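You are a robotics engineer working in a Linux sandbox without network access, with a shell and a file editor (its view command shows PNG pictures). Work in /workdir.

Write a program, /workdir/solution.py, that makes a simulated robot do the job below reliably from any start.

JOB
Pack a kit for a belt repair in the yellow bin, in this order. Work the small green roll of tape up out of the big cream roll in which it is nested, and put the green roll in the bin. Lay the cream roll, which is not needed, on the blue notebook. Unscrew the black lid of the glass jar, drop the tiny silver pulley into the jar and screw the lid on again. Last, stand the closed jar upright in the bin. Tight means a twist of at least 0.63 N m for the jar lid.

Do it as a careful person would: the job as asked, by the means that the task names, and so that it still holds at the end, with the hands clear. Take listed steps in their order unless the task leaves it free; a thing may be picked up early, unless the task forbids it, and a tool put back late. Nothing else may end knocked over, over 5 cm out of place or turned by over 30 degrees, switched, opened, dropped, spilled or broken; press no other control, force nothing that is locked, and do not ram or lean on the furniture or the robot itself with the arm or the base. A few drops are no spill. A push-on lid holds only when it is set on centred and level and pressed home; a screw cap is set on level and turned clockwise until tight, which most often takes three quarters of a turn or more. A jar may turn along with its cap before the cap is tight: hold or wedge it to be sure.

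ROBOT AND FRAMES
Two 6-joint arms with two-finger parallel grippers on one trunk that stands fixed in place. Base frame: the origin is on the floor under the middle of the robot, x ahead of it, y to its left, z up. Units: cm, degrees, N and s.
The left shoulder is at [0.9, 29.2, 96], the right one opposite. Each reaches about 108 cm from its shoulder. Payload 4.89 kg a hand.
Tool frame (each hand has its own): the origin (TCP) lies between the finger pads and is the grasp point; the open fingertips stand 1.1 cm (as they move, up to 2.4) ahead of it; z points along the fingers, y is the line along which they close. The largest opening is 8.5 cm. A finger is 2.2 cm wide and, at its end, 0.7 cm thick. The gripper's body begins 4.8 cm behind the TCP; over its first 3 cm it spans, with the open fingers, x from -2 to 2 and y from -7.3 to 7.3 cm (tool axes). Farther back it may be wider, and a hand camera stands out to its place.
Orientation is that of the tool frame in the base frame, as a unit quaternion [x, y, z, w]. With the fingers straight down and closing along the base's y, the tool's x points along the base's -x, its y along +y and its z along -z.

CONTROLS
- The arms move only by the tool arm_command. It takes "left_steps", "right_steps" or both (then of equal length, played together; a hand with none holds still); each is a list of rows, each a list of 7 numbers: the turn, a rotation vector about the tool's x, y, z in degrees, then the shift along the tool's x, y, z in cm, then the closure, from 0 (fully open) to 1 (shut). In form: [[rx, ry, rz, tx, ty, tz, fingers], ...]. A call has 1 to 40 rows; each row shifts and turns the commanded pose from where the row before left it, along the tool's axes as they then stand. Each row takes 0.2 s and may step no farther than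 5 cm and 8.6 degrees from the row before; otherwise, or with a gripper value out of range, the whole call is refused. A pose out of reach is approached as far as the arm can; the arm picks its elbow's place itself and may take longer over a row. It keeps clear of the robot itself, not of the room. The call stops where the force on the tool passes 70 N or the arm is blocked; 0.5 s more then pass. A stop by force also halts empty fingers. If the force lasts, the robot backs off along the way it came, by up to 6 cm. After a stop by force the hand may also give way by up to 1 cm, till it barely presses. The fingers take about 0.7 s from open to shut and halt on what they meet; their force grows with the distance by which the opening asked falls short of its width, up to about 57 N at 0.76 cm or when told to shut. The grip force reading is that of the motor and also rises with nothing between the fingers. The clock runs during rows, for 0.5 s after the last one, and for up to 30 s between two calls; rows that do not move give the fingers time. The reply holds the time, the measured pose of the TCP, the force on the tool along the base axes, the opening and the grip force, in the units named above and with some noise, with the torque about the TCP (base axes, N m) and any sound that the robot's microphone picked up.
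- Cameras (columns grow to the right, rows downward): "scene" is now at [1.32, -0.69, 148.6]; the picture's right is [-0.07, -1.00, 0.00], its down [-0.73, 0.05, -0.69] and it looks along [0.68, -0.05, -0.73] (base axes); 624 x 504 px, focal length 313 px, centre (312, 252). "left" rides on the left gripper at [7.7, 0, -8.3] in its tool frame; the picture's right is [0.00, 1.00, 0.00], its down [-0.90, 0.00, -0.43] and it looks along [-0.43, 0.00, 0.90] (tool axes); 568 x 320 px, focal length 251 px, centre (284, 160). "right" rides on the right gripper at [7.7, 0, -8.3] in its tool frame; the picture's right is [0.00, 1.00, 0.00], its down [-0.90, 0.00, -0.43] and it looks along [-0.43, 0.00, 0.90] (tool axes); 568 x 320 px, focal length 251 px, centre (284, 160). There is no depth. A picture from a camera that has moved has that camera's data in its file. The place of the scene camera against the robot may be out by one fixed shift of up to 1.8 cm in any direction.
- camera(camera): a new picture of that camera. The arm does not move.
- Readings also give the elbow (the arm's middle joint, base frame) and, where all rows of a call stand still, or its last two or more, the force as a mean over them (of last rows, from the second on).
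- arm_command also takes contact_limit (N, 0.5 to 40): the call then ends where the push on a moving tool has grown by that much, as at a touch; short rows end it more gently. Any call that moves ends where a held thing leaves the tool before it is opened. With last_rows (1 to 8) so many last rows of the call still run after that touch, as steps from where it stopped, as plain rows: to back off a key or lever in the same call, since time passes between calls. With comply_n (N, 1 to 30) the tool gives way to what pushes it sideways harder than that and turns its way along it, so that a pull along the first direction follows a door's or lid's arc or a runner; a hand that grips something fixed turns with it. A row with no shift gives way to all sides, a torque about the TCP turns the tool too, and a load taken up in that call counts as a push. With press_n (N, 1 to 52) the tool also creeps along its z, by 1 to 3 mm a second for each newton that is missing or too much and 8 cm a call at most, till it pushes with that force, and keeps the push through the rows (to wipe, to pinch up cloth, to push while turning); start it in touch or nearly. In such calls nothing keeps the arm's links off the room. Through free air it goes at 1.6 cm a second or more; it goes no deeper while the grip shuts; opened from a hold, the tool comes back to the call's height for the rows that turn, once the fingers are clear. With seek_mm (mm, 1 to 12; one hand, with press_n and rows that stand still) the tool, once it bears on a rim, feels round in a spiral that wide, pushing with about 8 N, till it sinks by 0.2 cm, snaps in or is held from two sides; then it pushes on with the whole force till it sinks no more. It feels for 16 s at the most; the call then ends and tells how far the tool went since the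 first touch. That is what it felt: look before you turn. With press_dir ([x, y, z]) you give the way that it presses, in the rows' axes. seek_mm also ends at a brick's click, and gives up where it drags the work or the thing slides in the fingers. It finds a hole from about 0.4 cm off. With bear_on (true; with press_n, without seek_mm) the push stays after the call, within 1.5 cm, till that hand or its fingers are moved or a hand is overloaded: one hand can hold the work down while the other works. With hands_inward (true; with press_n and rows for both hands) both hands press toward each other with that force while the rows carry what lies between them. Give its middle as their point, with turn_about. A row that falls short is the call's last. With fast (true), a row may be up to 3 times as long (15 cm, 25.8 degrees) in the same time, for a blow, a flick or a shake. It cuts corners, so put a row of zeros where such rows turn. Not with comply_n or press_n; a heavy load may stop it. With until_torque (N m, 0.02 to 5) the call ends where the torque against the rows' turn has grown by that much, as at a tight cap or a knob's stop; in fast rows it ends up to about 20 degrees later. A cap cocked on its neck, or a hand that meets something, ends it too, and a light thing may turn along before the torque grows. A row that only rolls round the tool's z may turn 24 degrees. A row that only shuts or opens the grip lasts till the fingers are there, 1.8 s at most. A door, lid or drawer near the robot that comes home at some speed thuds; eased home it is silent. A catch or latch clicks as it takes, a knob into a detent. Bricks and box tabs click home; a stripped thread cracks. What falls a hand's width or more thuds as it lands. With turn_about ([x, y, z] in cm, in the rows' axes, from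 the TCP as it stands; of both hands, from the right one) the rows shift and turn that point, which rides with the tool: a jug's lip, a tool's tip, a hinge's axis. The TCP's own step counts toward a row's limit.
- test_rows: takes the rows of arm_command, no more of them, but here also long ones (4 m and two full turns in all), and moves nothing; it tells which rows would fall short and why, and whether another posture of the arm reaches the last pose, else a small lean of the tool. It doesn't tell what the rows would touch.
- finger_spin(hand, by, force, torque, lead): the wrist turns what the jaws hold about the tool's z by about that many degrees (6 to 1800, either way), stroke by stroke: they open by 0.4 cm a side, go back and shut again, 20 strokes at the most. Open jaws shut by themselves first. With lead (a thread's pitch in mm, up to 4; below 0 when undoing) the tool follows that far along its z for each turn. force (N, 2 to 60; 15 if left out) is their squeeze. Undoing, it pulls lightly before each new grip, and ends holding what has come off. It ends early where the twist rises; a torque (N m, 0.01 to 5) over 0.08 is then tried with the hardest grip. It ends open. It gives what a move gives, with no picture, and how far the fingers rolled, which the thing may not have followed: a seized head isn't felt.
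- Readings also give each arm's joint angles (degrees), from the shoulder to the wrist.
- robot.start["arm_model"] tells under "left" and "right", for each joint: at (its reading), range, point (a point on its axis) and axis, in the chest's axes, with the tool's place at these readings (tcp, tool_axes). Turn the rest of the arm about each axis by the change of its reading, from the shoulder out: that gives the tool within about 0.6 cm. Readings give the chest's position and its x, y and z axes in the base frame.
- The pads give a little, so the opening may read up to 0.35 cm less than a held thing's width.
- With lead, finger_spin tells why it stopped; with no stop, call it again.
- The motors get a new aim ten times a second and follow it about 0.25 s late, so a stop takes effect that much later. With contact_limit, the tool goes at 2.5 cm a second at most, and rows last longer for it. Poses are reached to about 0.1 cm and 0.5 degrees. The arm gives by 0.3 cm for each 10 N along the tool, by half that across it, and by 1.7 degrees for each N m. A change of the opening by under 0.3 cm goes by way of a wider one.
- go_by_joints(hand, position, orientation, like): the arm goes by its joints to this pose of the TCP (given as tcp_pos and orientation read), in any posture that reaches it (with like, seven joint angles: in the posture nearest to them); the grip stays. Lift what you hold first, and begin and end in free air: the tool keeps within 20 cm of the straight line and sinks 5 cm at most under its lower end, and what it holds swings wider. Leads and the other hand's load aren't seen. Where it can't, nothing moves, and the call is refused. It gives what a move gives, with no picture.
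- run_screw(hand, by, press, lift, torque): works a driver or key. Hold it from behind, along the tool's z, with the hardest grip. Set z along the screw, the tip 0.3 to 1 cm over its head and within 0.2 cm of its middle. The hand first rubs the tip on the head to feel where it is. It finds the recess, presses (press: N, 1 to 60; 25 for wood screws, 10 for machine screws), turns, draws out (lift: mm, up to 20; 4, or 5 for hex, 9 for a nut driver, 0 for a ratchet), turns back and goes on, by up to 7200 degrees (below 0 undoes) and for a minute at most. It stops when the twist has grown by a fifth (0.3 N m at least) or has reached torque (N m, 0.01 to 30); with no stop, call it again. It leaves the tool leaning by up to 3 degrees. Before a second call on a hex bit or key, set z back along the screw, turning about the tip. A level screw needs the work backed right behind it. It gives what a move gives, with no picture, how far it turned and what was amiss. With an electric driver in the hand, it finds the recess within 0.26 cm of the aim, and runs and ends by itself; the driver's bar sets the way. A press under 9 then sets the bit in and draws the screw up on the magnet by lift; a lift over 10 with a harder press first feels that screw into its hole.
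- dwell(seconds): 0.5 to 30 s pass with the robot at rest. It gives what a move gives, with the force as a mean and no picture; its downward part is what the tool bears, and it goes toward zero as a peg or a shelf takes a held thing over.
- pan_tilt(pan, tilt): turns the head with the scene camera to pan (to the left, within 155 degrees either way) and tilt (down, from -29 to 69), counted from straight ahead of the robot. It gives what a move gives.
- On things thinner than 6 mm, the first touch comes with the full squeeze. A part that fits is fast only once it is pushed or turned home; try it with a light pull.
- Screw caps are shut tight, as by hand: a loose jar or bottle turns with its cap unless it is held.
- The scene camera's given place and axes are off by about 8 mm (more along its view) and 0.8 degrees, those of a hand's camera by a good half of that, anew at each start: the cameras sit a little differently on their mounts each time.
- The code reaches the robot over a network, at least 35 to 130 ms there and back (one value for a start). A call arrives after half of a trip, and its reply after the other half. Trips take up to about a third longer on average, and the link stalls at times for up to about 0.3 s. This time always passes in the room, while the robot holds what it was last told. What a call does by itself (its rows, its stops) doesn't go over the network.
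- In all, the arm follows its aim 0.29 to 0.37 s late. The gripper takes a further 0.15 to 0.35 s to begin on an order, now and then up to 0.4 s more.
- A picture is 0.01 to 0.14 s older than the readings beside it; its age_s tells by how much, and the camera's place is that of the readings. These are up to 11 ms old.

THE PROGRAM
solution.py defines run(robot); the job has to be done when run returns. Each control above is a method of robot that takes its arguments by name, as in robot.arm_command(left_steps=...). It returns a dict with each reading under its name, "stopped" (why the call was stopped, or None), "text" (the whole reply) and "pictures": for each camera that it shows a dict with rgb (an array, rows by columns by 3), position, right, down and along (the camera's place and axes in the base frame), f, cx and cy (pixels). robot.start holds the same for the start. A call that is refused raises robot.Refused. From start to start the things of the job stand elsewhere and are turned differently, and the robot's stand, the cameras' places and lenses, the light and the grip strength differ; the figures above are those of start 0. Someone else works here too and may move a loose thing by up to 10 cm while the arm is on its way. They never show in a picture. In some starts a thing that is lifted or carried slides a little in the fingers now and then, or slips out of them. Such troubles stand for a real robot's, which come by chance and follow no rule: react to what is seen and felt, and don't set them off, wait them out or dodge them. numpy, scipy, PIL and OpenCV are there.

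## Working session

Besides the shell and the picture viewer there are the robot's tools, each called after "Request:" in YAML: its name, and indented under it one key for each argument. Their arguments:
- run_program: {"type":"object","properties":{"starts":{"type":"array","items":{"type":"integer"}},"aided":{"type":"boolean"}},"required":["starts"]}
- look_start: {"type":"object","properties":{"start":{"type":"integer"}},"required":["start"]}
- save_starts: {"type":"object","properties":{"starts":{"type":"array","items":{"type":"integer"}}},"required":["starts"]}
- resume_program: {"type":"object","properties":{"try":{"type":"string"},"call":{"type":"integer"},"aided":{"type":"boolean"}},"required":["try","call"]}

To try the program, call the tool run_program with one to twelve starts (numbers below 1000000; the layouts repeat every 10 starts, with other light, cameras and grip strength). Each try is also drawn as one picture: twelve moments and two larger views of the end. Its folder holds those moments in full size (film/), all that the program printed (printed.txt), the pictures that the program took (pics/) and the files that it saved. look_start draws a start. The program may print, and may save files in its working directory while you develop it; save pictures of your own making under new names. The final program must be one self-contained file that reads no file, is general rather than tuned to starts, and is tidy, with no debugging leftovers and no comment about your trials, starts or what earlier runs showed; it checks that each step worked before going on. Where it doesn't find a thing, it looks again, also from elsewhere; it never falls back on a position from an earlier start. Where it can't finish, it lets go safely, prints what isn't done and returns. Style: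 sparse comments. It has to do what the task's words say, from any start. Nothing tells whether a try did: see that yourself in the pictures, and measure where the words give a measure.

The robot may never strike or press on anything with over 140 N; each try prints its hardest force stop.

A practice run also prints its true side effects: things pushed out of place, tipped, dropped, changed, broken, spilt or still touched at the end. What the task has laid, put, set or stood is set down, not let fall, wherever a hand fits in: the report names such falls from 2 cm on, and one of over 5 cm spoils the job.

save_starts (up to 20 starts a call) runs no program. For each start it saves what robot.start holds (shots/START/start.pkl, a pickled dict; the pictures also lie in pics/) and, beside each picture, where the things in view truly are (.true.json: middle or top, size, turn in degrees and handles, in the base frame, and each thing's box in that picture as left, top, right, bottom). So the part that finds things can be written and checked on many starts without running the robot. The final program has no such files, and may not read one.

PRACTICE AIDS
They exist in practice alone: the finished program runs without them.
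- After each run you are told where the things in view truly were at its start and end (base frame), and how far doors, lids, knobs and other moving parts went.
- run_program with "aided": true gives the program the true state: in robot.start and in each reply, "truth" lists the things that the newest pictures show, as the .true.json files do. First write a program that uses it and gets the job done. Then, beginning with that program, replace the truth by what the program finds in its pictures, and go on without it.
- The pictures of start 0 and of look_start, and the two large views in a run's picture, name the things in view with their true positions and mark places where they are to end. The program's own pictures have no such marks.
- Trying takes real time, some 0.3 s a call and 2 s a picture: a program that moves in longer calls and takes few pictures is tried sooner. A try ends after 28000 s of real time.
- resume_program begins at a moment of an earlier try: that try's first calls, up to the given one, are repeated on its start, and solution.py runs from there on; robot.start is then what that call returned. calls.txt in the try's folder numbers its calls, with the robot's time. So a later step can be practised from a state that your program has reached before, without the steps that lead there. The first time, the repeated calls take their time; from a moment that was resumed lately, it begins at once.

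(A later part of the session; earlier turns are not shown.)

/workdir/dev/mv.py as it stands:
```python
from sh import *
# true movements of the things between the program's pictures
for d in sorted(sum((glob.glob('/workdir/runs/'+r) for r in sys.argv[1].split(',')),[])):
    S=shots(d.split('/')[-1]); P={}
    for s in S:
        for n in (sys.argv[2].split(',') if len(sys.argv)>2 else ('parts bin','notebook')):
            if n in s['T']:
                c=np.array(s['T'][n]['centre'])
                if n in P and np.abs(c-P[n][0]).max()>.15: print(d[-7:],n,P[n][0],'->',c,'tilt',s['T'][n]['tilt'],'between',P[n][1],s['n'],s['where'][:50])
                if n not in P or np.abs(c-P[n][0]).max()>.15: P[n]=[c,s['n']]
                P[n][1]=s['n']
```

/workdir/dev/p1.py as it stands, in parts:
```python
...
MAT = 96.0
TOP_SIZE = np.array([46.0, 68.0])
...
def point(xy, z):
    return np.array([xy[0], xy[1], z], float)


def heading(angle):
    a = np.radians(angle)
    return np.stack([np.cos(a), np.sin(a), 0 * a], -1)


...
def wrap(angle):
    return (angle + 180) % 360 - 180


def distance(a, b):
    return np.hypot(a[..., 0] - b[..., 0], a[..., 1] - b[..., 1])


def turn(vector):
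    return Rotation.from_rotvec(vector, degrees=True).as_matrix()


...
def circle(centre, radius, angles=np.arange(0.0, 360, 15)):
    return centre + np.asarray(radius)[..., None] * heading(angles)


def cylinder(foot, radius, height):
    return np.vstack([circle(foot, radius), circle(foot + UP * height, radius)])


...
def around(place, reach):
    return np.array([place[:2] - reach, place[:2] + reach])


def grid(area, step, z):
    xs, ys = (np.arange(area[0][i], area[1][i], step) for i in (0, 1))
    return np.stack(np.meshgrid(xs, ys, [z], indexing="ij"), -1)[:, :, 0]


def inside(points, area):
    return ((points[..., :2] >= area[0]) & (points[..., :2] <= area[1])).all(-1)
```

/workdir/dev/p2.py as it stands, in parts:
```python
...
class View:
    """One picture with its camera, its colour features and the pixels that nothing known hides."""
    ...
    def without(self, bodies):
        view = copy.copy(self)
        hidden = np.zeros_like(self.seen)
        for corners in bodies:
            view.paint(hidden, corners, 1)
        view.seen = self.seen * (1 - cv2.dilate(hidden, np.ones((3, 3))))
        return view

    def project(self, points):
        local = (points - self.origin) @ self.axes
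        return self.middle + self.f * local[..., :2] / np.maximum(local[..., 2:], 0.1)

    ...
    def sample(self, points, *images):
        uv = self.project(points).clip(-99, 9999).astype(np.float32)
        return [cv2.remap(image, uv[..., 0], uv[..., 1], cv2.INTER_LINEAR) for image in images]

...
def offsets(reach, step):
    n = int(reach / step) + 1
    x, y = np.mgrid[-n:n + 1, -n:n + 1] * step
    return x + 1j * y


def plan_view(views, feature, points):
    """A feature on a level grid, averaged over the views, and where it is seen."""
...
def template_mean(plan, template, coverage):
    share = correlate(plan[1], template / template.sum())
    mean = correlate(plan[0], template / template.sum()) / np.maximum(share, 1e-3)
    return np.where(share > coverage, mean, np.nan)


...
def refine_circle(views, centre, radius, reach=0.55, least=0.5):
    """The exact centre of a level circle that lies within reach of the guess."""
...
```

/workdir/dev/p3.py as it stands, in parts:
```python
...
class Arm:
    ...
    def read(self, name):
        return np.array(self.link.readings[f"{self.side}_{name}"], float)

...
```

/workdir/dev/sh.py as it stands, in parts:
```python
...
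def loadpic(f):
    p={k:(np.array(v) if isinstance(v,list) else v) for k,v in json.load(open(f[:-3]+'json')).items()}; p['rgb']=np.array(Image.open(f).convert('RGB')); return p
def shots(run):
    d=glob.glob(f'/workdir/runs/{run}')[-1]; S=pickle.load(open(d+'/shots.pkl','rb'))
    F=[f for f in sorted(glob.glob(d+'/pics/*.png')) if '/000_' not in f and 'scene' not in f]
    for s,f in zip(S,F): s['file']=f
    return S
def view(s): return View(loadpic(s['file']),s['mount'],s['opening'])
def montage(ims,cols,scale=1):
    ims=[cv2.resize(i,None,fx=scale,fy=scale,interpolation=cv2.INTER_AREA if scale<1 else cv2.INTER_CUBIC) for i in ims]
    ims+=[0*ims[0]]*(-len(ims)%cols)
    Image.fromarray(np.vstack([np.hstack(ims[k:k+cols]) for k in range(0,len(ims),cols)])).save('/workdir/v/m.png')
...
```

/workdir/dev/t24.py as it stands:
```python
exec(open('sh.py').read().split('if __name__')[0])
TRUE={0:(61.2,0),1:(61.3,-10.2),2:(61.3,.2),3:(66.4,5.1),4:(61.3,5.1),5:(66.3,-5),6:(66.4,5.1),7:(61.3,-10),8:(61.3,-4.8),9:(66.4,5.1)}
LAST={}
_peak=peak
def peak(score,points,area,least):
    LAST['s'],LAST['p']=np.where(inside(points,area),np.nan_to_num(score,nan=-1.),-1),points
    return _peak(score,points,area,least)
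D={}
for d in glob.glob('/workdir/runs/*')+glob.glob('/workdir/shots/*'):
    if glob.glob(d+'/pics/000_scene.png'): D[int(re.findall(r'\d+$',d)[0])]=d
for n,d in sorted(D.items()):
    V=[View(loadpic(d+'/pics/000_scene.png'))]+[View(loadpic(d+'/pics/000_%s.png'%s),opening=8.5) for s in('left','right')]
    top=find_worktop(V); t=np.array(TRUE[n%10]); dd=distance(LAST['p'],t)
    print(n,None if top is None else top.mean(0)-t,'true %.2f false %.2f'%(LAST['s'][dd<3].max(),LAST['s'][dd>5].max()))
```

View /workdir/v/m.png

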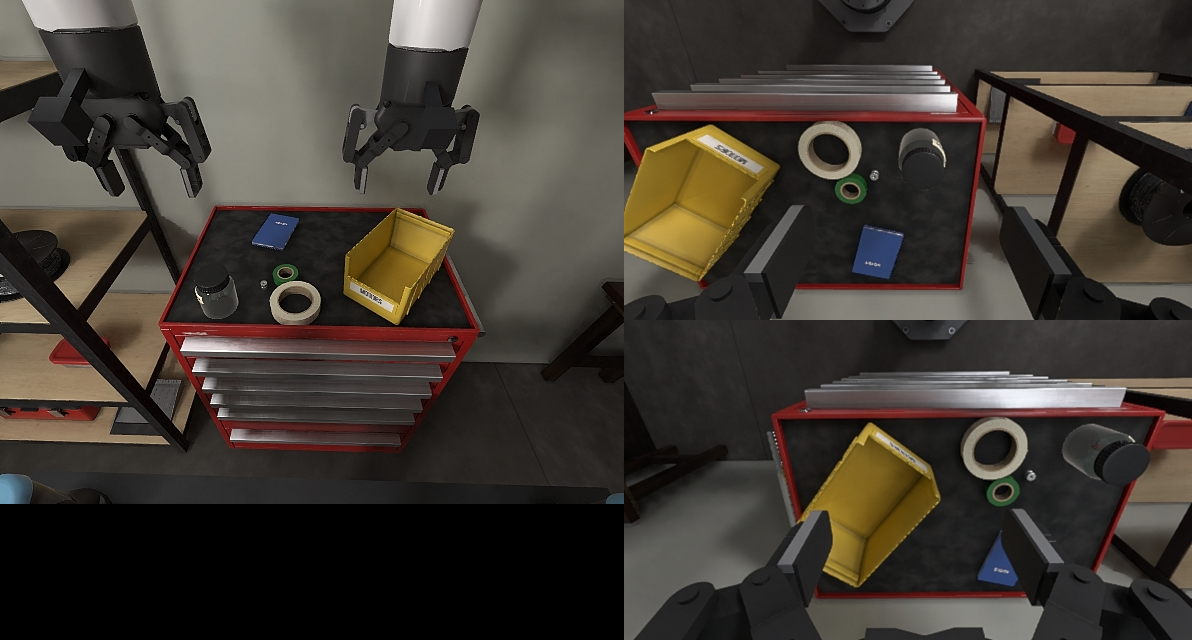

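```bash
cd /workdir/dev; cat > t25.py <<'E'
exec(open('t24.py').read().split('for n,d in sorted')[0])
def find_worktop(views):
    """Opposite corners of the red rim round the mat."""
    step, room = 0.3, np.array([[10, -90], [120, 90]])
    points = grid(room, step, MAT + 1.2)
    (red, seen), spot = plan_view(views, "red", points), offsets(TOP_SIZE[1] / 2 + 2, step)
    spread = np.minimum(cv2.dilate(2 * red, np.ones((9, 9))), seen), seen
    sides = [half + sign * v for half, v in zip(TOP_SIZE / 2, (spot.real, spot.imag)) for sign in (-1, 1)]
    depth = np.minimum.reduce(sides)
    score = -6 * template_mean((red, seen), depth > 3.5, 0.5)
    for side, (plan, share) in itertools.product(sides, ((spread, 0.2), ((red, seen), 0.1))):
        score += share * np.nan_to_num(template_mean(plan, (side == depth) & (np.abs(depth - 0.4) < 1), 0.15))
    middle = peak(score, points, room, 0.55)
    return None if middle is None else around(middle, TOP_SIZE / 2)
for n,d in sorted(D.items()):
    V=[View(loadpic(d+'/pics/000_scene.png'))]+[View(loadpic(d+'/pics/000_%s.png'%s),opening=8.5) for s in('left','right')]
    top=find_worktop(V); t=np.array(TRUE[n%10]); dd=distance(LAST['p'],t)
    out='%d %s true %.2f false %.2f %.2f'%(n,None if top is None else top.mean(0)-t,LAST['s'][dd<3].max(),LAST['s'][dd>5].max(),LAST['s'][dd>12].max())
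    if re.search('/01[45]_',(d:=(glob.glob('/workdir/runs/01[45]_start%d'%n)+[''])[0])):
        K=[s for s in shots(d.split('/')[-1]) if s['where']=='take_stock>look_down'][:4]
        top=find_worktop([view(s) for s in K]); out+=' | %s true %.2f false %.2f'%(None if top is None else top.mean(0)-t,LAST['s'][dd<3].max(),LAST['s'][dd>5].max())
    print(out)
E
python3 t25.py
```

```text
0 [-1.4 -0.3] true 0.90 false 0.44 0.39
1 [-0.6  0.3] true 0.89 false 0.40 0.35
2 [-0.6 -0.5] true 0.72 false 0.46 0.39
3 [-1.5 -0.6] true 0.84 false 0.42 0.35
4 [-0.3 -0. ] true 0.80 false 0.32 0.29
5 [-2.3 -0.4] true 0.74 false 0.45 0.36
6 [-0.6 -0. ] true 0.75 false 0.50 0.32
7 [-0.6  0.4] true 0.91 false 0.46 0.39
8 [-0.3  0.6] true 0.81 false 0.46 0.41
9 [-0.9 -0. ] true 0.85 false 0.40 0.37
10 [-0.2  0.3] true 0.95 false 0.49 0.43
11 [-0.6  0.6] true 0.80 false 0.39 0.33
12 [-0.3 -0.5] true 0.75 false 0.45 0.40
13 [-0.3 -0. ] true 0.72 false 0.40 0.29
14 [-0.9 -0. ] true 0.79 false 0.33 0.28
15 [-1.1 -0.1] true 0.78 false 0.46 0.40
16 [-0.6 -0.3] true 0.82 false 0.59 0.33
17 [-1.8  0.4] true 0.83 false 0.48 0.36
18 [-1.2 -0.3] true 0.77 false 0.50 0.43
19 [-1.2  0.3] true 0.83 false 0.40 0.36
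20 [-1.4 -0. ] true 0.86 false 0.44 0.38
21 [-0.6 -0. ] true 0.83 false 0.35 0.32
22 [0.  0.1] true 0.72 false 0.46 0.42
23 [-0.6 -0.3] true 0.86 false 0.40 0.37
24 [-0.6  0.6] true 0.87 false 0.34 0.31
25 [-0.5 -0.1] true 0.82 false 0.47 0.44
26 [-1.2  0.3] true 0.80 false 0.58 0.30
27 [-1.5  1.3] true 0.77 false 0.55 0.36
28 [ 0.3 -1.2] true 0.61 false 0.41 0.31
29 [-0.9 -0.3] true 0.89 false 0.43 0.39
30 [-2.9  0.3] true 0.67 false 0.53 0.30 | [-0.2  0.3] true 0.90 false 0.46
31 [0.  0.6] true 0.92 false 0.42 0.34
32 [-0.9 -0.8] true 0.74 false 0.47 0.41 | [0.  0.1] true 0.80 false 0.50
33 [-1.2 -0. ] true 0.77 false 0.40 0.30 | [ 0. -0.] true 0.94 false 0.43
34 [-1.2 -0.3] true 0.74 false 0.34 0.34 | [ 0. -0.] true 0.94 false 0.43
35 [-2.  -0.7] true 0.59 false 0.44 0.28 | [ 0.1 -0.1] true 0.84 false 0.48
36 [-1.2 -0. ] true 0.94 false 0.42 0.36 | [ 0. -0.] true 0.99 false 0.42
37 [-1.5  0.4] true 0.89 false 0.43 0.33 | [0.  0.1] true 0.96 false 0.46
38 [-1.2 -0. ] true 0.80 false 0.47 0.42 | [ 0.  -0.3] true 0.83 false 0.47
39 [-1.2 -0.6] true 0.75 false 0.42 0.34 | [ 0. -0.] true 0.79 false 0.40
40 [-1.7 -0. ] true 0.82 false 0.50 0.33 | [-0.2 -0. ] true 0.96 false 0.42
41 [-1.2  0.3] true 0.72 false 0.43 0.32 | [ 0. -0.] true 1.00 false 0.43
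42 [-1.2 -0.2] true 0.71 false 0.42 0.38 | [0.  0.1] true 0.81 false 0.49
43 [-1.5  0.3] true 0.90 false 0.39 0.35 | [ 0. -0.] true 0.95 false 0.43
44 [-0.3  0.9] true 0.83 false 0.38 0.31 | [ 0. -0.] true 0.97 false 0.45
45 [-1.4 -1.3] true 0.74 false 0.58 0.39 | [-0.2 -0.1] true 0.84 false 0.47
```

```bash
cd /workdir; grep -n "swing" -B2 -A1 runs/015_start36/log.txt | cut -c1-200; grep -h "swing" runs/01[345]*/log.txt | cut -c1-130 | awk '{print $3,$5,$6,$7,$8}' | sort | head -70
```

```text
151-103 260s open_jar>hold_jar>park l [ 31.33  33.52 136.18] F [-0.1, -0.2, -0.4] w 8.52 g 0.0  
152-104 262s open_jar>hold_jar>park l [ 31.28  34.37 136.14] F [-0.1, -0.5, 0.4] w 8.52 g 0.1  
153:105 266s open_jar>hold_jar>swing r [ 44.89  11.42 128.03] F [-0.3, 0.3, -0.5] w 8.5 g 0.0  
154-106 269s open_jar>hold_jar r [ 44.73  11.47 113.99] F [0.0, -0.7, 0.4] w 8.5 g 0.2  
--
189-135 365s drop_pulley>release_jar r [ 44.98  11.41 102.08] F [1.1, -0.3, -0.6] w 8.53 g 0.0  
190-136 368s drop_pulley>release_jar>rise r [ 45.09  11.3  128.03] F [-0.6, 0.1, 0.1] w 8.53 g 0.0  
191:137 373s drop_pulley>release_jar>swing r [ 30.86 -33.92 136.2 ] F [-0.1, 0.6, 0.2] w 8.53 g 0.0  
192-138 375s drop_pulley>locate>look_down>travel l [ 31.27  33.51 136.24] F [0.0, -0.1, -0.5] w 8.52 g 0.1  
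--
227-161 424s close_jar>hold_jar>park l [ 31.27  34.36 136.16] F [-0.3, 0.5, -0.5] w 8.51 g 0.1  
228-TROUBLE go_by_joints was refused: it found no way there; nothing moved
229:162 close_jar>hold_jar>swing REFUSED go_by_joints was refused: it found no way there; nothing moved
230-163 424s close_jar>hold_jar>release_jar>fingers r [ 30.87 -33.91 136.2 ] F [0.6, 0.1, -0.6] w 8.53 g 0.1  
231:164 425s close_jar>hold_jar>release_jar>swing r [ 30.86 -33.91 136.2 ] F [0.5, 0.0, -0.2] w 8.53 g 0.1  
232-165 427s close_jar>hold_jar>locate>look_down>travel l [ 31.26  33.35 136.18] F [-0.1, 0.8, -0.5] w 8.51 g 0.0  
--
240-168 436s close_jar>hold_jar>park l [ 31.21  33.3  136.32] F [-0.1, -0.3, -0.5] w 8.51 g 0.0  
241-169 438s close_jar>hold_jar>park l [ 31.24  34.34 136.16] F [0.5, -0.4, 0.2] w 8.51 g 0.0  
242:170 442s close_jar>hold_jar>swing r [ 44.6   11.69 128.05] F [-1.2, 1.2, -0.3] w 8.53 g 0.0  
243-171 444s close_jar>hold_jar r [ 44.59  11.67 113.97] F [0.2, 0.9, 0.0] w 8.53 g 0.1  
--
298-207 552s pack_jar>release_jar r [ 44.52  11.93 101.98] F [0.7, -0.4, -0.2] w 8.55 g 0.0  
299-208 555s pack_jar>release_jar>rise r [ 44.49  11.79 127.99] F [0.1, 1.2, -0.6] w 8.55 g 0.1  
300:209 560s pack_jar>release_jar>swing r [ 30.82 -33.87 136.17] F [-0.5, 0.9, -0.1] w 8.55 g 0.1  
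301-210 562s pack_jar>locate>look_down>travel r [ 30.81 -22.87 136.14] F [0.3, 0.2, -0.3] w 8.55 g 0.1  
REFUSED was refused: it found
close_jar>hold_jar>release_jar>swing [ 30.86 -33.91 136.2
close_jar>hold_jar>swing [ 38.5 -4.01 127.93]
close_jar>hold_jar>swing [ 38.79 -4.83 128.
close_jar>hold_jar>swing [ 44.6 11.69 128.05]
drop_pulley>release_jar>swing [ 30.8 -33.82 136.18]
drop_pulley>release_jar>swing [ 30.81 -33.84 136.16]
drop_pulley>release_jar>swing [ 30.82 -33.85 136.14]
drop_pulley>release_jar>swing [ 30.86 -33.92 136.2
open_jar>hold_jar>swing [ 37.8 -2.76 128.02]
open_jar>hold_jar>swing [ 37.83 -2.81 128.03]
open_jar>hold_jar>swing [ 37.87 -2.65 127.98]
open_jar>hold_jar>swing [ 38.31 18.42 128.01]
open_jar>hold_jar>swing [ 38.39 18.28 128.03]
open_jar>hold_jar>swing [ 39.08 16.29 128.03]
open_jar>hold_jar>swing [ 39.11 16.27 128.02]
open_jar>hold_jar>swing [ 39.65 11.61 128.
open_jar>hold_jar>swing [ 39.74 11.53 128.04]
open_jar>hold_jar>swing [ 39.83 2.39 127.99]
open_jar>hold_jar>swing [ 41.35 14.91 128.01]
open_jar>hold_jar>swing [ 43.39 14.23 127.98]
open_jar>hold_jar>swing [ 43.46 14.35 128.03]
open_jar>hold_jar>swing [ 44.89 11.42 128.03]
open_jar>hold_jar>swing [ 49.19 8.91 128.01]
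open_jar>hold_jar>swing [ 49.45 8.66 128.01]
pack_jar>release_jar>swing [ 30.56 -33.72 136.21]
pack_jar>release_jar>swing [ 30.62 -33.69 136.2
pack_jar>release_jar>swing [ 30.76 -33.86 136.21]
pack_jar>release_jar>swing [ 30.81 -33.83 136.15]
pack_jar>release_jar>swing [ 30.81 -33.88 136.21]
pack_jar>release_jar>swing [ 30.82 -33.87 136.17]
pack_jar>release_jar>swing [ 30.83 -33.86 136.15]
pack_jar>release_jar>swing [ 30.84 -33.84 136.17]
pack_jar>release_jar>swing [ 30.89 -33.94 136.12]
pack_jar>release_jar>swing [ 30.98 -34.12 136.18]
pack_jar>release_jar>swing [ 31.2 -34.27 136.16]
pack_jar>release_jar>swing [ 31.22 -34.3 136.17]
pack_jar>release_jar>swing [ 31.23 -34.36 136.18]
pack_jar>release_jar>swing [ 31.23 -34.36 136.23]
pack_jar>release_jar>swing [ 31.25 -34.39 136.17]
```

```bash
cd /workdir; for s in 014_start32 015_start37 015_start39 015_start43 015_start41 015_start40; do echo == $s; grep -E "pack_green>put_in_bin" -A1 runs/$s/log.txt | grep -E "carry|touch|withdraw|find bin" | cut -c1-170; done; cd dev; python3 mv.py '014*,015*' 'parts bin' | cut -c1-150
```

```text
== 014_start32
45 102s pack_green>put_in_bin>deliver>carry>rise r [ 47.53  -8.02 112.46] F [-0.5, -0.1, 0.1] w 1.78 g 44.0  
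46 106s pack_green>put_in_bin>deliver>carry r [ 51.69 -23.18 112.47] F [0.0, -0.6, -0.3] w 1.78 g 44.0  
      find bin  [ 56.82 -23.85  96.  ] err [-0.18 -0.05] 
50 111s pack_green>put_in_bin>deliver>carry r [ 51.78 -23.84 112.44] F [0.0, 0.4, -0.3] w 1.78 g 44.1  
51 117s pack_green>put_in_bin>deliver>set_down>touch_down r [ 51.73 -23.8  100.18] F [0.0, 0.6, -0.8] w 1.78 g 43.6  
52 120s pack_green>put_in_bin>deliver>set_down>touch_down r [ 51.77 -23.8   99.15] F [0.2, 0.4, 0.3] w 1.78 g 43.6 stopped in row 13 (right hand): touch 
53 122s pack_green>put_in_bin>deliver>set_down>withdraw>let_go>fingers r [ 51.77 -23.8   99.15] F [-0.3, 0.2, 0.0] w 3.34 g 0.0  
54 125s pack_green>put_in_bin>deliver>set_down>withdraw>rise r [ 51.61 -23.72 113.05] F [-0.1, -0.4, 0.9] w 3.34 g 0.1  
55 126s pack_green>put_in_bin>deliver>set_down>withdraw>fingers r [ 51.63 -23.72 113.02] F [-0.3, 1.0, -0.1] w 8.49 g 0.1  
      find bin  [ 56.92 -24.    96.  ] err [-0.08 -0.  ] 
== 015_start37
87 199s pack_green>put_in_bin>deliver>carry>rise r [ 61.9   -6.64 112.44] F [-0.6, 0.0, -0.4] w 1.72 g 51.5  
88 202s pack_green>put_in_bin>deliver>carry r [ 64.9  -22.26 112.43] F [-1.0, 0.3, -1.5] w 1.72 g 51.4  
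      find bin  [ 60.62 -23.05  96.  ] err [ 0.12 -0.15] 
92 207s pack_green>put_in_bin>deliver>carry r [ 65.11 -22.18 112.44] F [0.2, -0.2, -1.1] w 1.72 g 51.2  
93 213s pack_green>put_in_bin>deliver>set_down>touch_down r [ 65.08 -22.36 100.21] F [-0.2, -0.8, -0.3] w 1.72 g 51.5  
94 216s pack_green>put_in_bin>deliver>set_down>touch_down r [ 64.99 -22.38  99.24] F [0.3, 0.8, 1.6] w 1.72 g 52.0 stopped in row 13 (right hand): touch 
95 217s pack_green>put_in_bin>deliver>set_down>withdraw>let_go>fingers r [ 64.99 -22.38  99.24] F [0.3, 0.3, 0.1] w 3.29 g 0.1  
96 220s pack_green>put_in_bin>deliver>set_down>withdraw>rise r [ 65.07 -22.41 112.89] F [-0.1, -0.5, 0.1] w 3.29 g 0.0  
97 222s pack_green>put_in_bin>deliver>set_down>withdraw>fingers r [ 65.08 -22.41 112.91] F [-0.2, -0.6, 0.8] w 8.52 g 0.0  
      find bin  [ 60.55 -23.31  96.  ] err [-0.05 -0.11] 
== 015_start39
60 144s pack_green>put_in_bin>deliver>carry>rise r [ 51.53   1.59 112.52] F [0.8, -0.9, -0.4] w 1.8 g 58.4  
61 149s pack_green>put_in_bin>deliver>carry r [ 66.3  -18.35 112.57] F [0.1, -0.3, -1.0] w 1.8 g 57.5  
      find bin  [ 71.31 -17.31  96.  ] err [0.01 0.09] 
65 153s pack_green>put_in_bin>deliver>carry r [ 66.33 -17.65 112.52] F [0.7, 0.3, -0.5] w 1.8 g 58.1  
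66 159s pack_green>put_in_bin>deliver>set_down>touch_down r [ 66.24 -17.62 100.23] F [-1.2, -0.7, -0.4] w 1.8 g 57.5  
67 162s pack_green>put_in_bin>deliver>set_down>touch_down r [ 66.24 -17.58  99.2 ] F [0.3, 0.0, 0.3] w 1.8 g 58.2 stopped in row 12 (right hand): touch 
68 164s pack_green>put_in_bin>deliver>set_down>withdraw>let_go>fingers r [ 66.24 -17.58  99.2 ] F [0.1, 0.4, 0.6] w 3.29 g 0.0  
69 166s pack_green>put_in_bin>deliver>set_down>withdraw>rise r [ 66.26 -17.59 112.96] F [0.5, 0.2, 0.0] w 3.29 g 0.0  
70 168s pack_green>put_in_bin>deliver>set_down>withdraw>fingers r [ 66.26 -17.59 112.96] F [-1.4, -0.9, 0.6] w 8.53 g 0.0  
      find bin  [ 71.16 -17.32  96.  ] err [-0.04 -0.12] 
== 015_start43
68 162s pack_green>put_in_bin>deliver>carry>rise r [ 55.74   0.04 112.47] F [-0.2, 0.4, -1.3] w 1.81 g 49.2  
69 166s pack_green>put_in_bin>deliver>carry r [ 71.8  -10.62 112.42] F [0.9, 0.5, 0.2] w 1.81 g 48.7  
      find bin  [ 67.9  -12.65  96.  ] err [-0.   -0.05] 
73 170s pack_green>put_in_bin>deliver>carry r [ 72.07 -10.96 112.44] F [0.0, -0.2, -1.1] w 1.81 g 48.4  
74 176s pack_green>put_in_bin>deliver>set_down>touch_down r [ 71.93 -10.83 100.22] F [-1.1, 0.2, 0.3] w 1.81 g 49.2  
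75 180s pack_green>put_in_bin>deliver>set_down>touch_down r [ 72.   -10.89  99.28] F [-0.8, 0.5, 0.7] w 1.81 g 49.2 stopped in row 13 (right hand): touch 
76 181s pack_green>put_in_bin>deliver>set_down>withdraw>let_go>fingers r [ 72.   -10.89  99.28] F [1.1, 0.9, 0.0] w 3.23 g 0.2  
77 184s pack_green>put_in_bin>deliver>set_down>withdraw>rise r [ 71.96 -10.84 112.93] F [-0.1, -0.6, -0.4] w 3.23 g 0.1  
78 186s pack_green>put_in_bin>deliver>set_down>withdraw>fingers r [ 71.96 -10.84 112.93] F [-0.3, 0.6, 0.0] w 8.52 g 0.3  
      find bin  [ 68.18 -13.02  96.  ] err [ 0.08 -0.12] 
== 015_start41
62 143s pack_green>put_in_bin>deliver>carry>rise r [ 44.83  -6.88 112.46] F [-0.2, -0.4, -1.0] w 1.81 g 61.5  
63 149s pack_green>put_in_bin>deliver>carry r [ 60.37 -18.41 112.55] F [-0.3, -0.2, 0.2] w 1.81 g 61.6  
      find bin  [ 60.92 -23.39  96.  ] err [ 0.12 -0.29] 
67 153s pack_green>put_in_bin>deliver>carry r [ 60.01 -18.38 112.55] F [-0.3, 0.8, -1.0] w 1.81 g 61.4  
68 159s pack_green>put_in_bin>deliver>set_down>touch_down r [ 60.03 -18.37 100.14] F [0.4, 0.3, 0.7] w 1.81 g 61.9  
69 163s pack_green>put_in_bin>deliver>set_down>touch_down r [ 60.02 -18.38  99.18] F [0.4, 0.1, 0.5] w 1.81 g 62.1 stopped in row 13 (right hand): touch 
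70 164s pack_green>put_in_bin>deliver>set_down>withdraw>let_go>fingers r [ 60.02 -18.44  99.2 ] F [1.0, -0.1, -0.2] w 3.29 g 0.1  
71 167s pack_green>put_in_bin>deliver>set_down>withdraw>rise r [ 60.05 -18.36 112.91] F [-0.4, -0.9, 0.0] w 3.29 g 0.0  
72 168s pack_green>put_in_bin>deliver>set_down>withdraw>fingers r [ 60.06 -18.34 112.91] F [0.1, -0.5, 0.0] w 8.48 g 0.1  
      find bin  [ 60.8  -23.31  96.  ] err [ 0.1  -0.11] 
== 015_start40
59 141s pack_green>put_in_bin>deliver>carry>rise r [ 54.04   5.94 112.4 ] F [0.1, 0.6, -0.5] w 1.8 g 44.0  
60 144s pack_green>put_in_bin>deliver>carry r [ 49.14 -16.15 112.6 ] F [-0.8, 0.7, -1.2] w 1.8 g 43.5  
      find bin  [ 53.49 -18.5   96.  ] err [-0.11  0.  ] 
64 149s pack_green>put_in_bin>deliver>carry r [ 49.52 -15.39 112.51] F [0.1, 0.4, -1.0] w 1.8 g 43.6  
65 155s pack_green>put_in_bin>deliver>set_down>touch_down r [ 49.44 -15.41 100.15] F [0.2, -0.1, -0.3] w 1.8 g 43.6  
66 158s pack_green>put_in_bin>deliver>set_down>touch_down r [ 49.46 -15.43  99.22] F [-0.7, -1.1, 0.4] w 1.8 g 43.9 stopped in row 12 (right hand): touch 
67 160s pack_green>put_in_bin>deliver>set_down>withdraw>let_go>fingers r [ 49.46 -15.43  99.23] F [-0.2, 0.5, -0.5] w 3.29 g 0.0  
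68 162s pack_green>put_in_bin>deliver>set_down>withdraw>rise r [ 49.43 -15.36 112.91] F [0.6, -0.3, 0.5] w 3.29 g 0.1  
69 164s pack_green>put_in_bin>deliver>set_down>withdraw>fingers r [ 49.43 -15.36 112.91] F [-0.6, -0.1, -0.2] w 8.52 g 0.0  
      find bin  [ 53.49 -18.5   96.  ] err [-0.11  0.  ] 
start32 parts bin [ 57.  -23.8 102.2] -> [ 57.  -24.  102.2] tilt 0 between 49 57 pack_green>put_in_bin>locate>look_down
start37 parts bin [ 60.5 -22.9 102.2] -> [ 60.6 -23.2 102.2] tilt 0 between 91 99 pack_green>put_in_bin>locate>look_down
start37 parts bin [ 60.6 -23.2 102.2] -> [ 60.7 -24.4 102.2] tilt 0 between 228 236 pack_jar>locate>look_down
start39 parts bin [ 71.3 -17.4 102.2] -> [ 71.2 -17.2 102.2] tilt 0 between 64 72 pack_green>put_in_bin>locate>look_down
start43 parts bin [ 67.9 -12.6 102.2] -> [ 68.1 -12.9 102.2] tilt 0 between 72 80 pack_green>put_in_bin>locate>look_down
```

```bash
cd /workdir/dev; cat > t26.py <<'E'
exec(open('sh.py').read().split('if __name__')[0])
for d in sorted(glob.glob('/workdir/runs/01[345]*')):
    run=d.split('/')[-1]; S=shots(run)
    A=[s for s in S if 'pack_green>put_in_bin>deliver>watch' in s['where']]; B=[s for s in S if 'pack_green>put_in_bin>locate' in s['where']]
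    if not B: continue
    a,b=A[-2],B[0]; b0,b1=a['T']['parts bin'],b['T']['parts bin']
    ang=a['angle']['bin']; ang=min((b0['yaw']+90*k for k in range(-4,4)),key=lambda x:abs(wrap(x-ang))); R=turn([0,0,ang]); c=np.array(b0['centre'])
    g=(np.array(b['T']['insulating tape']['centre'])-c)@R
    L=[l for l in open(d+'/log.txt') if 'pack_green>put_in_bin>deliver>set_down>touch_down' in l][-1]
    tcp=np.array(re.findall(r'\[([^\]]*)\]',L)[0].split(),float)
    print(run,'green',g[:2],'tcp',((tcp-c)@R)[:2],'camdir',((a['axes'][:,0])@R)[:2],'nudge',((np.array(b1['centre'])-c)@R)[:2],b1['yaw']-b0['yaw'],'angle err %.1f'%wrap(a['angle']['bin']-ang))
E
python3 t26.py
```

```text
014_start30 green [-7.05  0.58] tcp [-4.99 -0.05] camdir [-0.49 -0.85] nudge [-0.06  0.08] 0.0 angle err 0.2
014_start32 green [-7.3 -0.6] tcp [-5.23  0.  ] camdir [-0.48  0.85] nudge [-0.  -0.2] 0.0 angle err -0.8
014_start33 green [-7.44  0.6 ] tcp [-5.24 -0.05] camdir [-0.48 -0.85] nudge [0.04 0.09] 0.0 angle err 0.2
014_start35 green [-7.02  0.46] tcp [-4.95 -0.24] camdir [-0.5  -0.84] nudge [0. 0.] 0.0 angle err -0.2
015_start36 green [-7.34 -0.07] tcp [-5.39  0.85] camdir [-0.48  0.85] nudge [0. 0.] 0.0 angle err -0.8
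015_start37 green [-6.7  -0.27] tcp [-4.52  0.11] camdir [-0.01 -0.98] nudge [-0.06  0.31] -1.0 angle err -0.2
015_start38 green [-6.64 -0.64] tcp [-4.48 -0.24] camdir [-0.02 -0.98] nudge [0. 0.] -1.0 angle err -1.0
015_start39 green [-7.18  0.65] tcp [-5.06 -0.  ] camdir [-0.48 -0.85] nudge [-0.09  0.2 ] -1.0 angle err 0.2
015_start40 green [-7.27  0.54] tcp [-5.15 -0.13] camdir [-0.48 -0.85] nudge [0. 0.] 0.0 angle err 0.8
015_start41 green [-6.81 -0.63] tcp [-4.78  0.05] camdir [-0.5   0.84] nudge [ 0.08 -0.12] 0.0 angle err 1.0
015_start42 green [-7.3 -0.4] tcp [-5.17  0.17] camdir [-0.49  0.85] nudge [0. 0.] 0.0 angle err 0.0
015_start43 green [-6.62 -0.  ] tcp [-4.44  0.18] camdir [ 0.01 -0.98] nudge [-0.05  0.36] -1.0 angle err 0.8
015_start44 green [-7.2   0.04] tcp [-5.23 -0.83] camdir [-0.5  -0.84] nudge [0. 0.] 0.0 angle err -0.2
015_start45 green [-7.29 -0.55] tcp [-5.17  0.1 ] camdir [-0.49  0.85] nudge [0. 0.] 0.0 angle err -0.2
```

```bash
cd /workdir/dev; cat > t27.py <<'E'
exec(open('sh.py').read().split('if __name__')[0])
LAST={}
_peak=peak
def peak(score,points,area,least):
    LAST['s'],LAST['p']=np.where(inside(points,area),np.nan_to_num(score,nan=-1.),-1),points
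    return _peak(score,points,area,least)
ims=[]
for d in sorted(glob.glob('/workdir/runs/01[2345]*')):
    run=d.split('/')[-1]
    for a in [s for s in shots(run) if s['where']=='drop_pulley']:
        lp=a['foot_at']+cylinder(np.zeros(3),.8,1.6)@a['axes']; v=view(a).without([a['place']+lp@a['axes'].T])
        t=np.array(a['T']['wash jar']['centre']); out=''
        im=(255*(loadpic(a['file'])['rgb']/255.)**.7).astype(np.uint8)
        for r,h in ((4,6.85),(3.0,9.8),(2.8,9.8),(3.2,9.8)):
            c=refine_circle([v],point(t,MAT+h),r,least=-1); out+=' | %.2f %.2f'%(LAST['s'].max(),distance(c,t))
        for r,h in ((4,6.85),(3.0,9.8)):
            for p in v.project(circle(point(t,MAT+h),r)): cv2.circle(im,tuple(p.round().astype(int)),1,(255,0,0),-1)
        ims.append(im); print(run,a['n'],a['place'],out)
montage(ims[-6:],3,.8)
E
python3 t27.py
```

```text
013_start31 147 [ 46.22  15.39 109.86]  | 0.86 0.20 | 0.62 0.14 | 0.47 0.36 | 0.65 0.08
013_start32 163 [ 44.51  -0.57 110.11]  | 0.85 0.28 | 0.65 0.08 | 0.48 0.29 | 0.68 0.08
014_start32 141 [ 44.61  -0.14 110.07]  | 0.82 0.28 | 0.69 0.10 | 0.50 0.33 | 0.71 0.08
015_start36 151 [ 51.09  15.36 110.22]  | 0.76 0.35 | 0.76 0.19 | 0.60 0.43 | 0.69 0.13
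015_start42 144 [ 44.68  -0.51 111.61]  | 0.64 0.13 | 0.71 0.03 | 0.44 0.20 | 0.78 0.11
015_start42 165 [ 45.13  -0.09 110.01]  | 0.84 0.10 | 0.67 0.08 | 0.57 0.20 | 0.69 0.15
```

View /workdir/v/m.png

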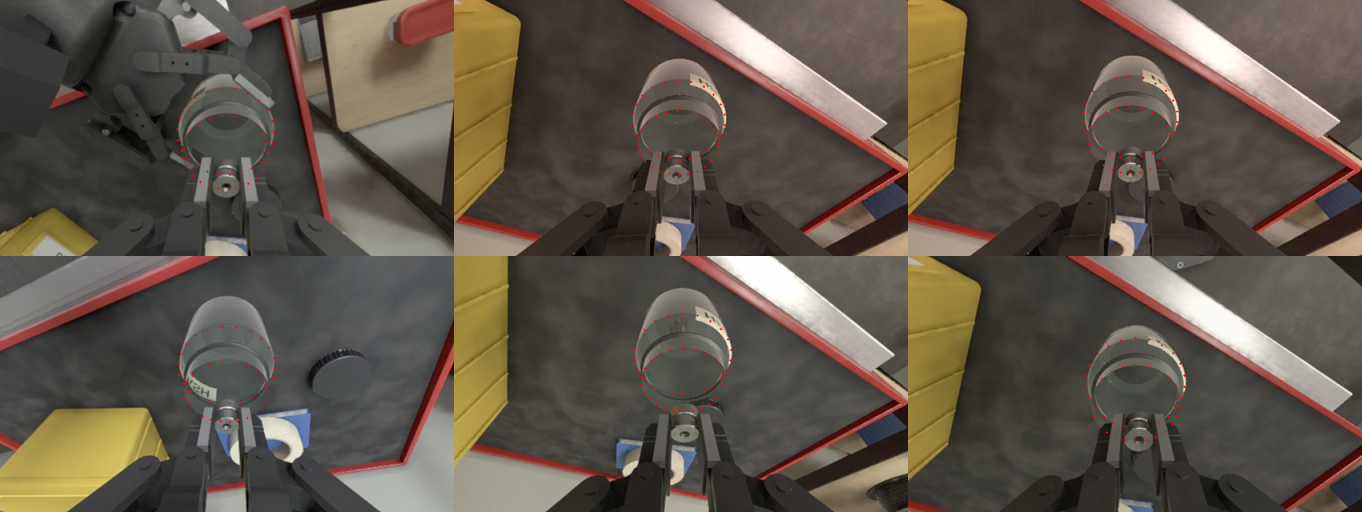

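```bash
cd /workdir/dev; cat > t28.py <<'E'
exec(open('sh.py').read().split('if __name__')[0])
ims=[]
def crop(a,rings,k=3.2):
    v=view(a); t=np.array(a['T']['wash jar']['centre'])
    im=(255*(loadpic(a['file'])['rgb']/255.)**.6).astype(np.uint8)
    c=v.project(point(t,MAT+6)); M=np.array([[k,0,300-k*c[0]],[0,k,300-k*c[1]]]); im=cv2.warpAffine(im,M,(600,600),flags=cv2.INTER_CUBIC)
    for (r,h),col in zip(rings,((255,0,0),(0,255,0),(0,128,255),(255,255,0))):
        for p in v.project(circle(point(t,MAT+h),r,np.arange(0,360,10.))): cv2.circle(im,tuple((M@[*p,1]).round().astype(int)),1,col,-1)
    ims.append(im)
R=((4,0),(4,7.6),(3.1,9.8))
crop([s for s in shots('015_start42') if s['n']==144][0],R)
crop([s for s in shots('015_start42') if s['where']=='close_jar' and s['side']=='right'][0],((4,0),(4,7.6),(3.4,10.15),(3.4,8.65)),2.2)
montage(ims,2)
acc=0; rs=np.arange(2.4,4.5,.05); hs=np.arange(5.5,10.5,.1)
for run in ('013_start32','014_start32','015_start36','015_start42'):
    for a in shots(run):
        if a['where']=='drop_pulley' or 'sees_pulley' in a['where']:
            v=view(a); t=np.array(a['T']['wash jar']['centre']); gy,gx=np.gradient(np.sqrt(v.grey)); g=np.hypot(gx,gy).clip(0,.15).astype(np.float32)
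            sc=np.zeros((len(hs),len(rs)))
            for i,h in enumerate(hs):
                se,gg=v.sample(circle(point(t,MAT+h),rs[:,None],np.arange(0,360,3.)[None]),v.seen,g); sc[i]=(se*gg).sum(1)/se.sum(1)
            acc=acc+sc
from scipy.ndimage import maximum_filter
m=maximum_filter(acc,5)==acc
for i,j in sorted(zip(*np.nonzero(m)),key=lambda q:-acc[q])[:8]: print('h %.1f r %.2f %.2f'%(hs[i],rs[j],acc[i,j]))
E
python3 t28.py
```

```text
h 6.5 r 4.00 1.13
h 8.2 r 3.35 1.10
h 8.2 r 3.05 1.09
h 9.8 r 3.10 1.03
h 9.1 r 2.80 1.00
h 10.4 r 2.55 0.80
h 5.5 r 2.40 0.79
h 10.4 r 4.35 0.56
```

View /workdir/v/m.png

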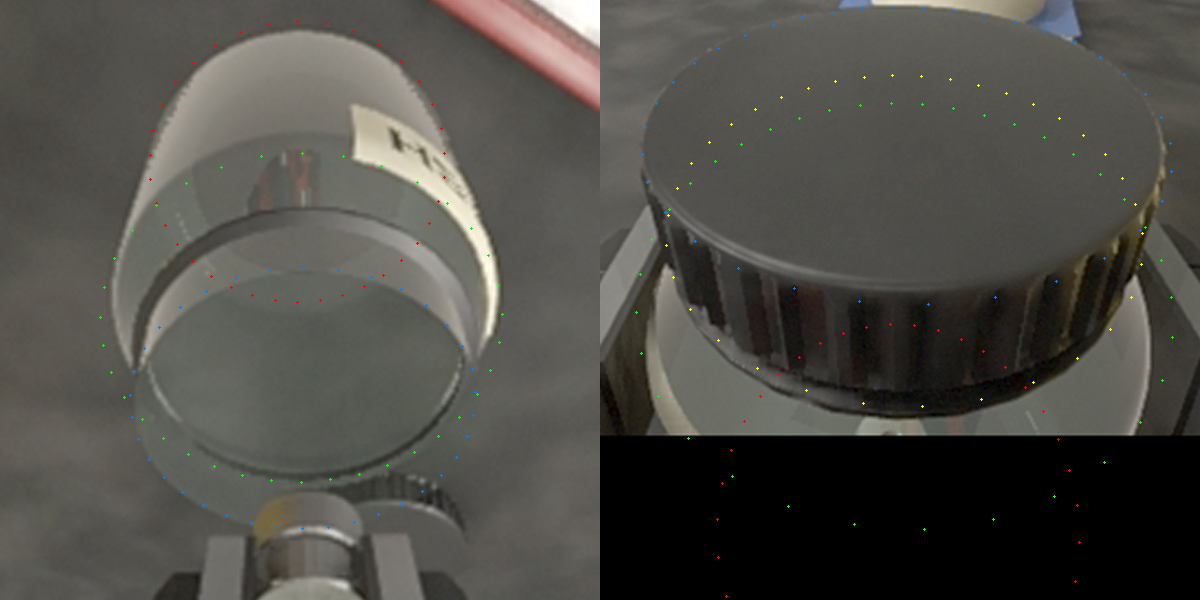

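```bash
cd /workdir/dev; cat > t29.py <<'E'
import glob,re,sys,collections,numpy as np
D=collections.defaultdict(list)
for d in sorted(sum((glob.glob('/workdir/runs/'+r) for r in sys.argv[1].split(',')),[])):
    try: L=open(d+'/log.txt').read().split('\n')
    except OSError: continue
    for l in L:
        if 'touch_down' in l and 'stopped' in l:
            D[l.split()[2]].append((float(re.findall(r'\[([^\]]*)\]',l)[0].split()[2]),d[-2:]))
        if 'left the tool' in l: print(d[-11:],l[:200])
for k,v in D.items():
    m=np.median([z for z,_ in v]); print(k,len(v),'median %.2f'%m,[(round(z-m,2),n) for z,n in v if abs(z-m)>.2])
E
python3 t29.py '01*'
```

```text
014_start34 68 155s pack_green>put_in_bin>deliver>set_down>touch_down r [ 62.42  -6.27 106.21] F [-0.3, -0.4, 0.2] w 0.03 g 44.3 stopped in row 9 (right hand): the held thing left the tool {'heard': 'thud'}
015_start37 233 612s pack_jar>put_in_bin>deliver>carry r [ 58.03 -22.88 120.07] F [-0.5, 0.3, 0.1] w 0.07 g 1.9 stopped in row 17 (right hand): the held thing left the tool {'heard': 'thud'}
pack_green>put_aside>set_down>touch_down 13 median 98.99 []
pack_green>put_in_bin>deliver>set_down>touch_down 23 median 99.21 [(np.float64(0.24), '32'), (np.float64(7.0), '34')]
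recover>put_aside>set_down>touch_down 23 median 98.67 [(np.float64(0.42), '32'), (np.float64(0.73), '31'), (np.float64(0.25), '42')]
lay_cream>deliver>set_down>touch_down 17 median 99.88 [(np.float64(0.81), '30')]
open_jar>put_aside>set_down>touch_down 16 median 97.84 []
close_jar>touch_down 15 median 106.95 [(np.float64(0.73), '31'), (np.float64(0.74), '33'), (np.float64(0.69), '35'), (np.float64(0.74), '37'), (np.float64(0.85), '38'), (np.float64(0.78), '41')]
pack_jar>put_in_bin>deliver>set_down>touch_down 14 median 106.86 []
open_jar>hold_jar>set_down>touch_down 12 median 106.44 []
```

```bash
cd /workdir/dev; cat > t30.py <<'E'
exec(open('sh.py').read().split('if __name__')[0])
from multiprocessing import Pool
LAST={}
_peak=peak
def peak(score,points,area,least):
    LAST['s']=score
    return _peak(score,points,area,least)
M=((4,6.85),(4,6.6),(3.35,8.2),(3.05,8.2),(3.1,9.8))
def job(a):
    v=view(a); t=np.array(a['T']['wash jar']['centre'])
    if a['load']: v=v.without([a['place']+(a['foot_at']+cylinder(np.zeros(3),.8,1.6)@a['axes'])@a['axes'].T])
    res=[]
    for off in [np.zeros(3)]+[heading(q*67.)*(1.5+q*.35) for q in range(14)]:
        maps=[]
        for r,h in M: refine_circle([v],point(t+off,MAT+h),r,least=-1); maps.append(LAST['s'][:44,:44])
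        maps.append((maps[1]+maps[2]+maps[4])/3)
        res.append([(m.max(),np.hypot(*(np.array(np.unravel_index(m.argmax(),m.shape))*.025-.55))) for m in maps])
    res=np.array(res)
    return a['file'][19:26]+' %3d %-22s'%(a['n'],a['where'][-32:-10] or a['where'])+' | '.join('%.2f %.2f %.2f'%(res[0,k,0],res[1:,k,0].max(),res[0,k,1]) for k in range(6))
A=[]
for d in sorted(glob.glob('/workdir/runs/01[345]*')):
    for a in shots(d.split('/')[-1]):
        if 'wash jar' in a['T'] and a['T']['jar lid']['centre'][2]<98 and (a['where']=='drop_pulley' or 'close_jar>hold_jar' in a['where']): A.append(a)
with Pool(2) as p: print('\n'.join(p.map(job,A)))
E
python3 t30.py
```

```text
tart31/ 147 d                     0.86 0.66 0.20 | 0.86 0.67 0.08 | 0.76 0.44 0.08 | 0.64 0.47 0.40 | 0.62 0.56 0.12 | 0.74 0.34 0.08
tart32/ 163 d                     0.85 0.50 0.28 | 0.83 0.50 0.18 | 0.80 0.52 0.06 | 0.76 0.45 0.06 | 0.68 0.84 0.08 | 0.72 0.42 0.08
tart32/ 174 se_jar>hold_jar>locate0.83 0.25 0.03 | 0.57 0.25 0.07 | 0.65 0.27 0.09 | 0.60 0.30 0.08 | 0.63 0.28 0.26 | 0.59 0.24 0.25
tart32/ 176 se_jar>hold_jar>locate0.55 0.42 0.16 | 0.55 0.41 0.33 | 0.67 0.53 0.28 | 0.69 0.57 0.13 | 0.85 0.65 0.11 | 0.48 0.41 0.28
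tart32/ 180 se_jar>hold_jar>locate0.39 0.33 0.04 | 0.36 0.33 0.33 | 0.55 0.40 0.13 | 0.50 0.45 0.13 | 0.59 0.57 0.11 | 0.43 0.32 0.13
tart32/ 184 se_jar>hold_jar>locate0.45 0.43 0.15 | 0.45 0.42 0.25 | 0.58 0.42 0.19 | 0.52 0.42 0.11 | 0.53 0.60 0.17 | 0.44 0.34 0.19
tart32/ 188 se_jar>hold_jar>locate0.44 0.39 0.15 | 0.44 0.39 0.24 | 0.58 0.33 0.18 | 0.56 0.45 0.13 | 0.49 0.63 0.15 | 0.43 0.35 0.15
tart32/ 141 d                     0.82 0.51 0.28 | 0.83 0.52 0.22 | 0.82 0.57 0.08 | 0.77 0.37 0.35 | 0.70 0.85 0.08 | 0.76 0.42 0.09
tart32/ 152 se_jar>hold_jar>locate0.87 0.24 0.06 | 0.60 0.25 0.08 | 0.68 0.33 0.10 | 0.67 0.32 0.08 | 0.67 0.29 0.26 | 0.61 0.26 0.25
tart32/ 159 se_jar>hold_jar>locate0.87 0.25 0.04 | 0.58 0.24 0.06 | 0.67 0.33 0.08 | 0.66 0.35 0.06 | 0.70 0.32 0.27 | 0.61 0.28 0.27
tart32/ 161 close_jar>hold_jar    0.93 0.27 0.06 | 0.81 0.29 0.08 | 0.70 0.28 0.10 | 0.63 0.34 0.08 | 0.70 0.31 0.06 | 0.72 0.24 0.08
tart32/ 166 close_ja              0.84 0.35 0.09 | 0.82 0.34 0.09 | 0.82 0.37 0.09 | 0.74 0.39 0.08 | 0.83 0.45 0.08 | 0.81 0.30 0.09
tart36/ 151 d                     0.76 0.73 0.35 | 0.77 0.75 0.17 | 0.82 0.63 0.30 | 0.77 0.52 0.49 | 0.76 0.35 0.21 | 0.77 0.38 0.17
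tart36/ 159 se_jar>hold_jar>locate0.95 0.25 0.08 | 0.97 0.27 0.08 | 0.72 0.30 0.06 | 0.77 0.34 0.09 | 0.67 0.33 0.15 | 0.70 0.26 0.08
tart36/ 167 se_jar>hold_jar>locate0.97 0.24 0.05 | 0.98 0.24 0.05 | 0.78 0.28 0.03 | 0.80 0.33 0.05 | 0.66 0.32 0.20 | 0.70 0.24 0.05
tart36/ 174 se_jar>hold_jar>locate0.96 0.24 0.05 | 0.98 0.23 0.05 | 0.84 0.29 0.04 | 0.80 0.32 0.05 | 0.67 0.28 0.30 | 0.74 0.24 0.05
tart36/ 176 close_jar>hold_jar    0.92 0.26 0.03 | 0.91 0.27 0.03 | 0.84 0.29 0.04 | 0.63 0.30 0.10 | 0.85 0.30 0.03 | 0.86 0.24 0.03
tart36/ 181 close_ja              0.77 0.31 0.06 | 0.76 0.31 0.06 | 0.82 0.35 0.03 | 0.75 0.37 0.16 | 0.84 0.36 0.04 | 0.80 0.28 0.04
tart42/ 144 d                     0.64 0.40 0.13 | 0.67 0.38 0.10 | 0.78 0.42 0.04 | 0.80 0.39 0.07 | 0.79 0.73 0.11 | 0.66 0.34 0.05
tart42/ 165 d                     0.84 0.50 0.10 | 0.87 0.50 0.18 | 0.82 0.46 0.08 | 0.79 0.36 0.12 | 0.68 0.38 0.08 | 0.77 0.32 0.13
tart42/ 176 se_jar>hold_jar>locate0.93 0.25 0.09 | 0.84 0.27 0.09 | 0.75 0.31 0.06 | 0.65 0.29 0.12 | 0.69 0.33 0.12 | 0.64 0.29 0.05
tart42/ 183 se_jar>hold_jar>locate0.93 0.27 0.09 | 0.84 0.26 0.09 | 0.74 0.30 0.06 | 0.58 0.33 0.10 | 0.66 0.32 0.11 | 0.64 0.25 0.08
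tart42/ 185 close_jar>hold_jar    0.96 0.29 0.08 | 0.95 0.27 0.08 | 0.80 0.33 0.05 | 0.64 0.34 0.21 | 0.81 0.30 0.03 | 0.80 0.23 0.05
tart42/ 193 close_ja              0.89 0.39 0.05 | 0.88 0.40 0.05 | 0.81 0.42 0.00 | 0.71 0.43 0.38 | 0.83 0.44 0.03 | 0.80 0.37 0.03
```

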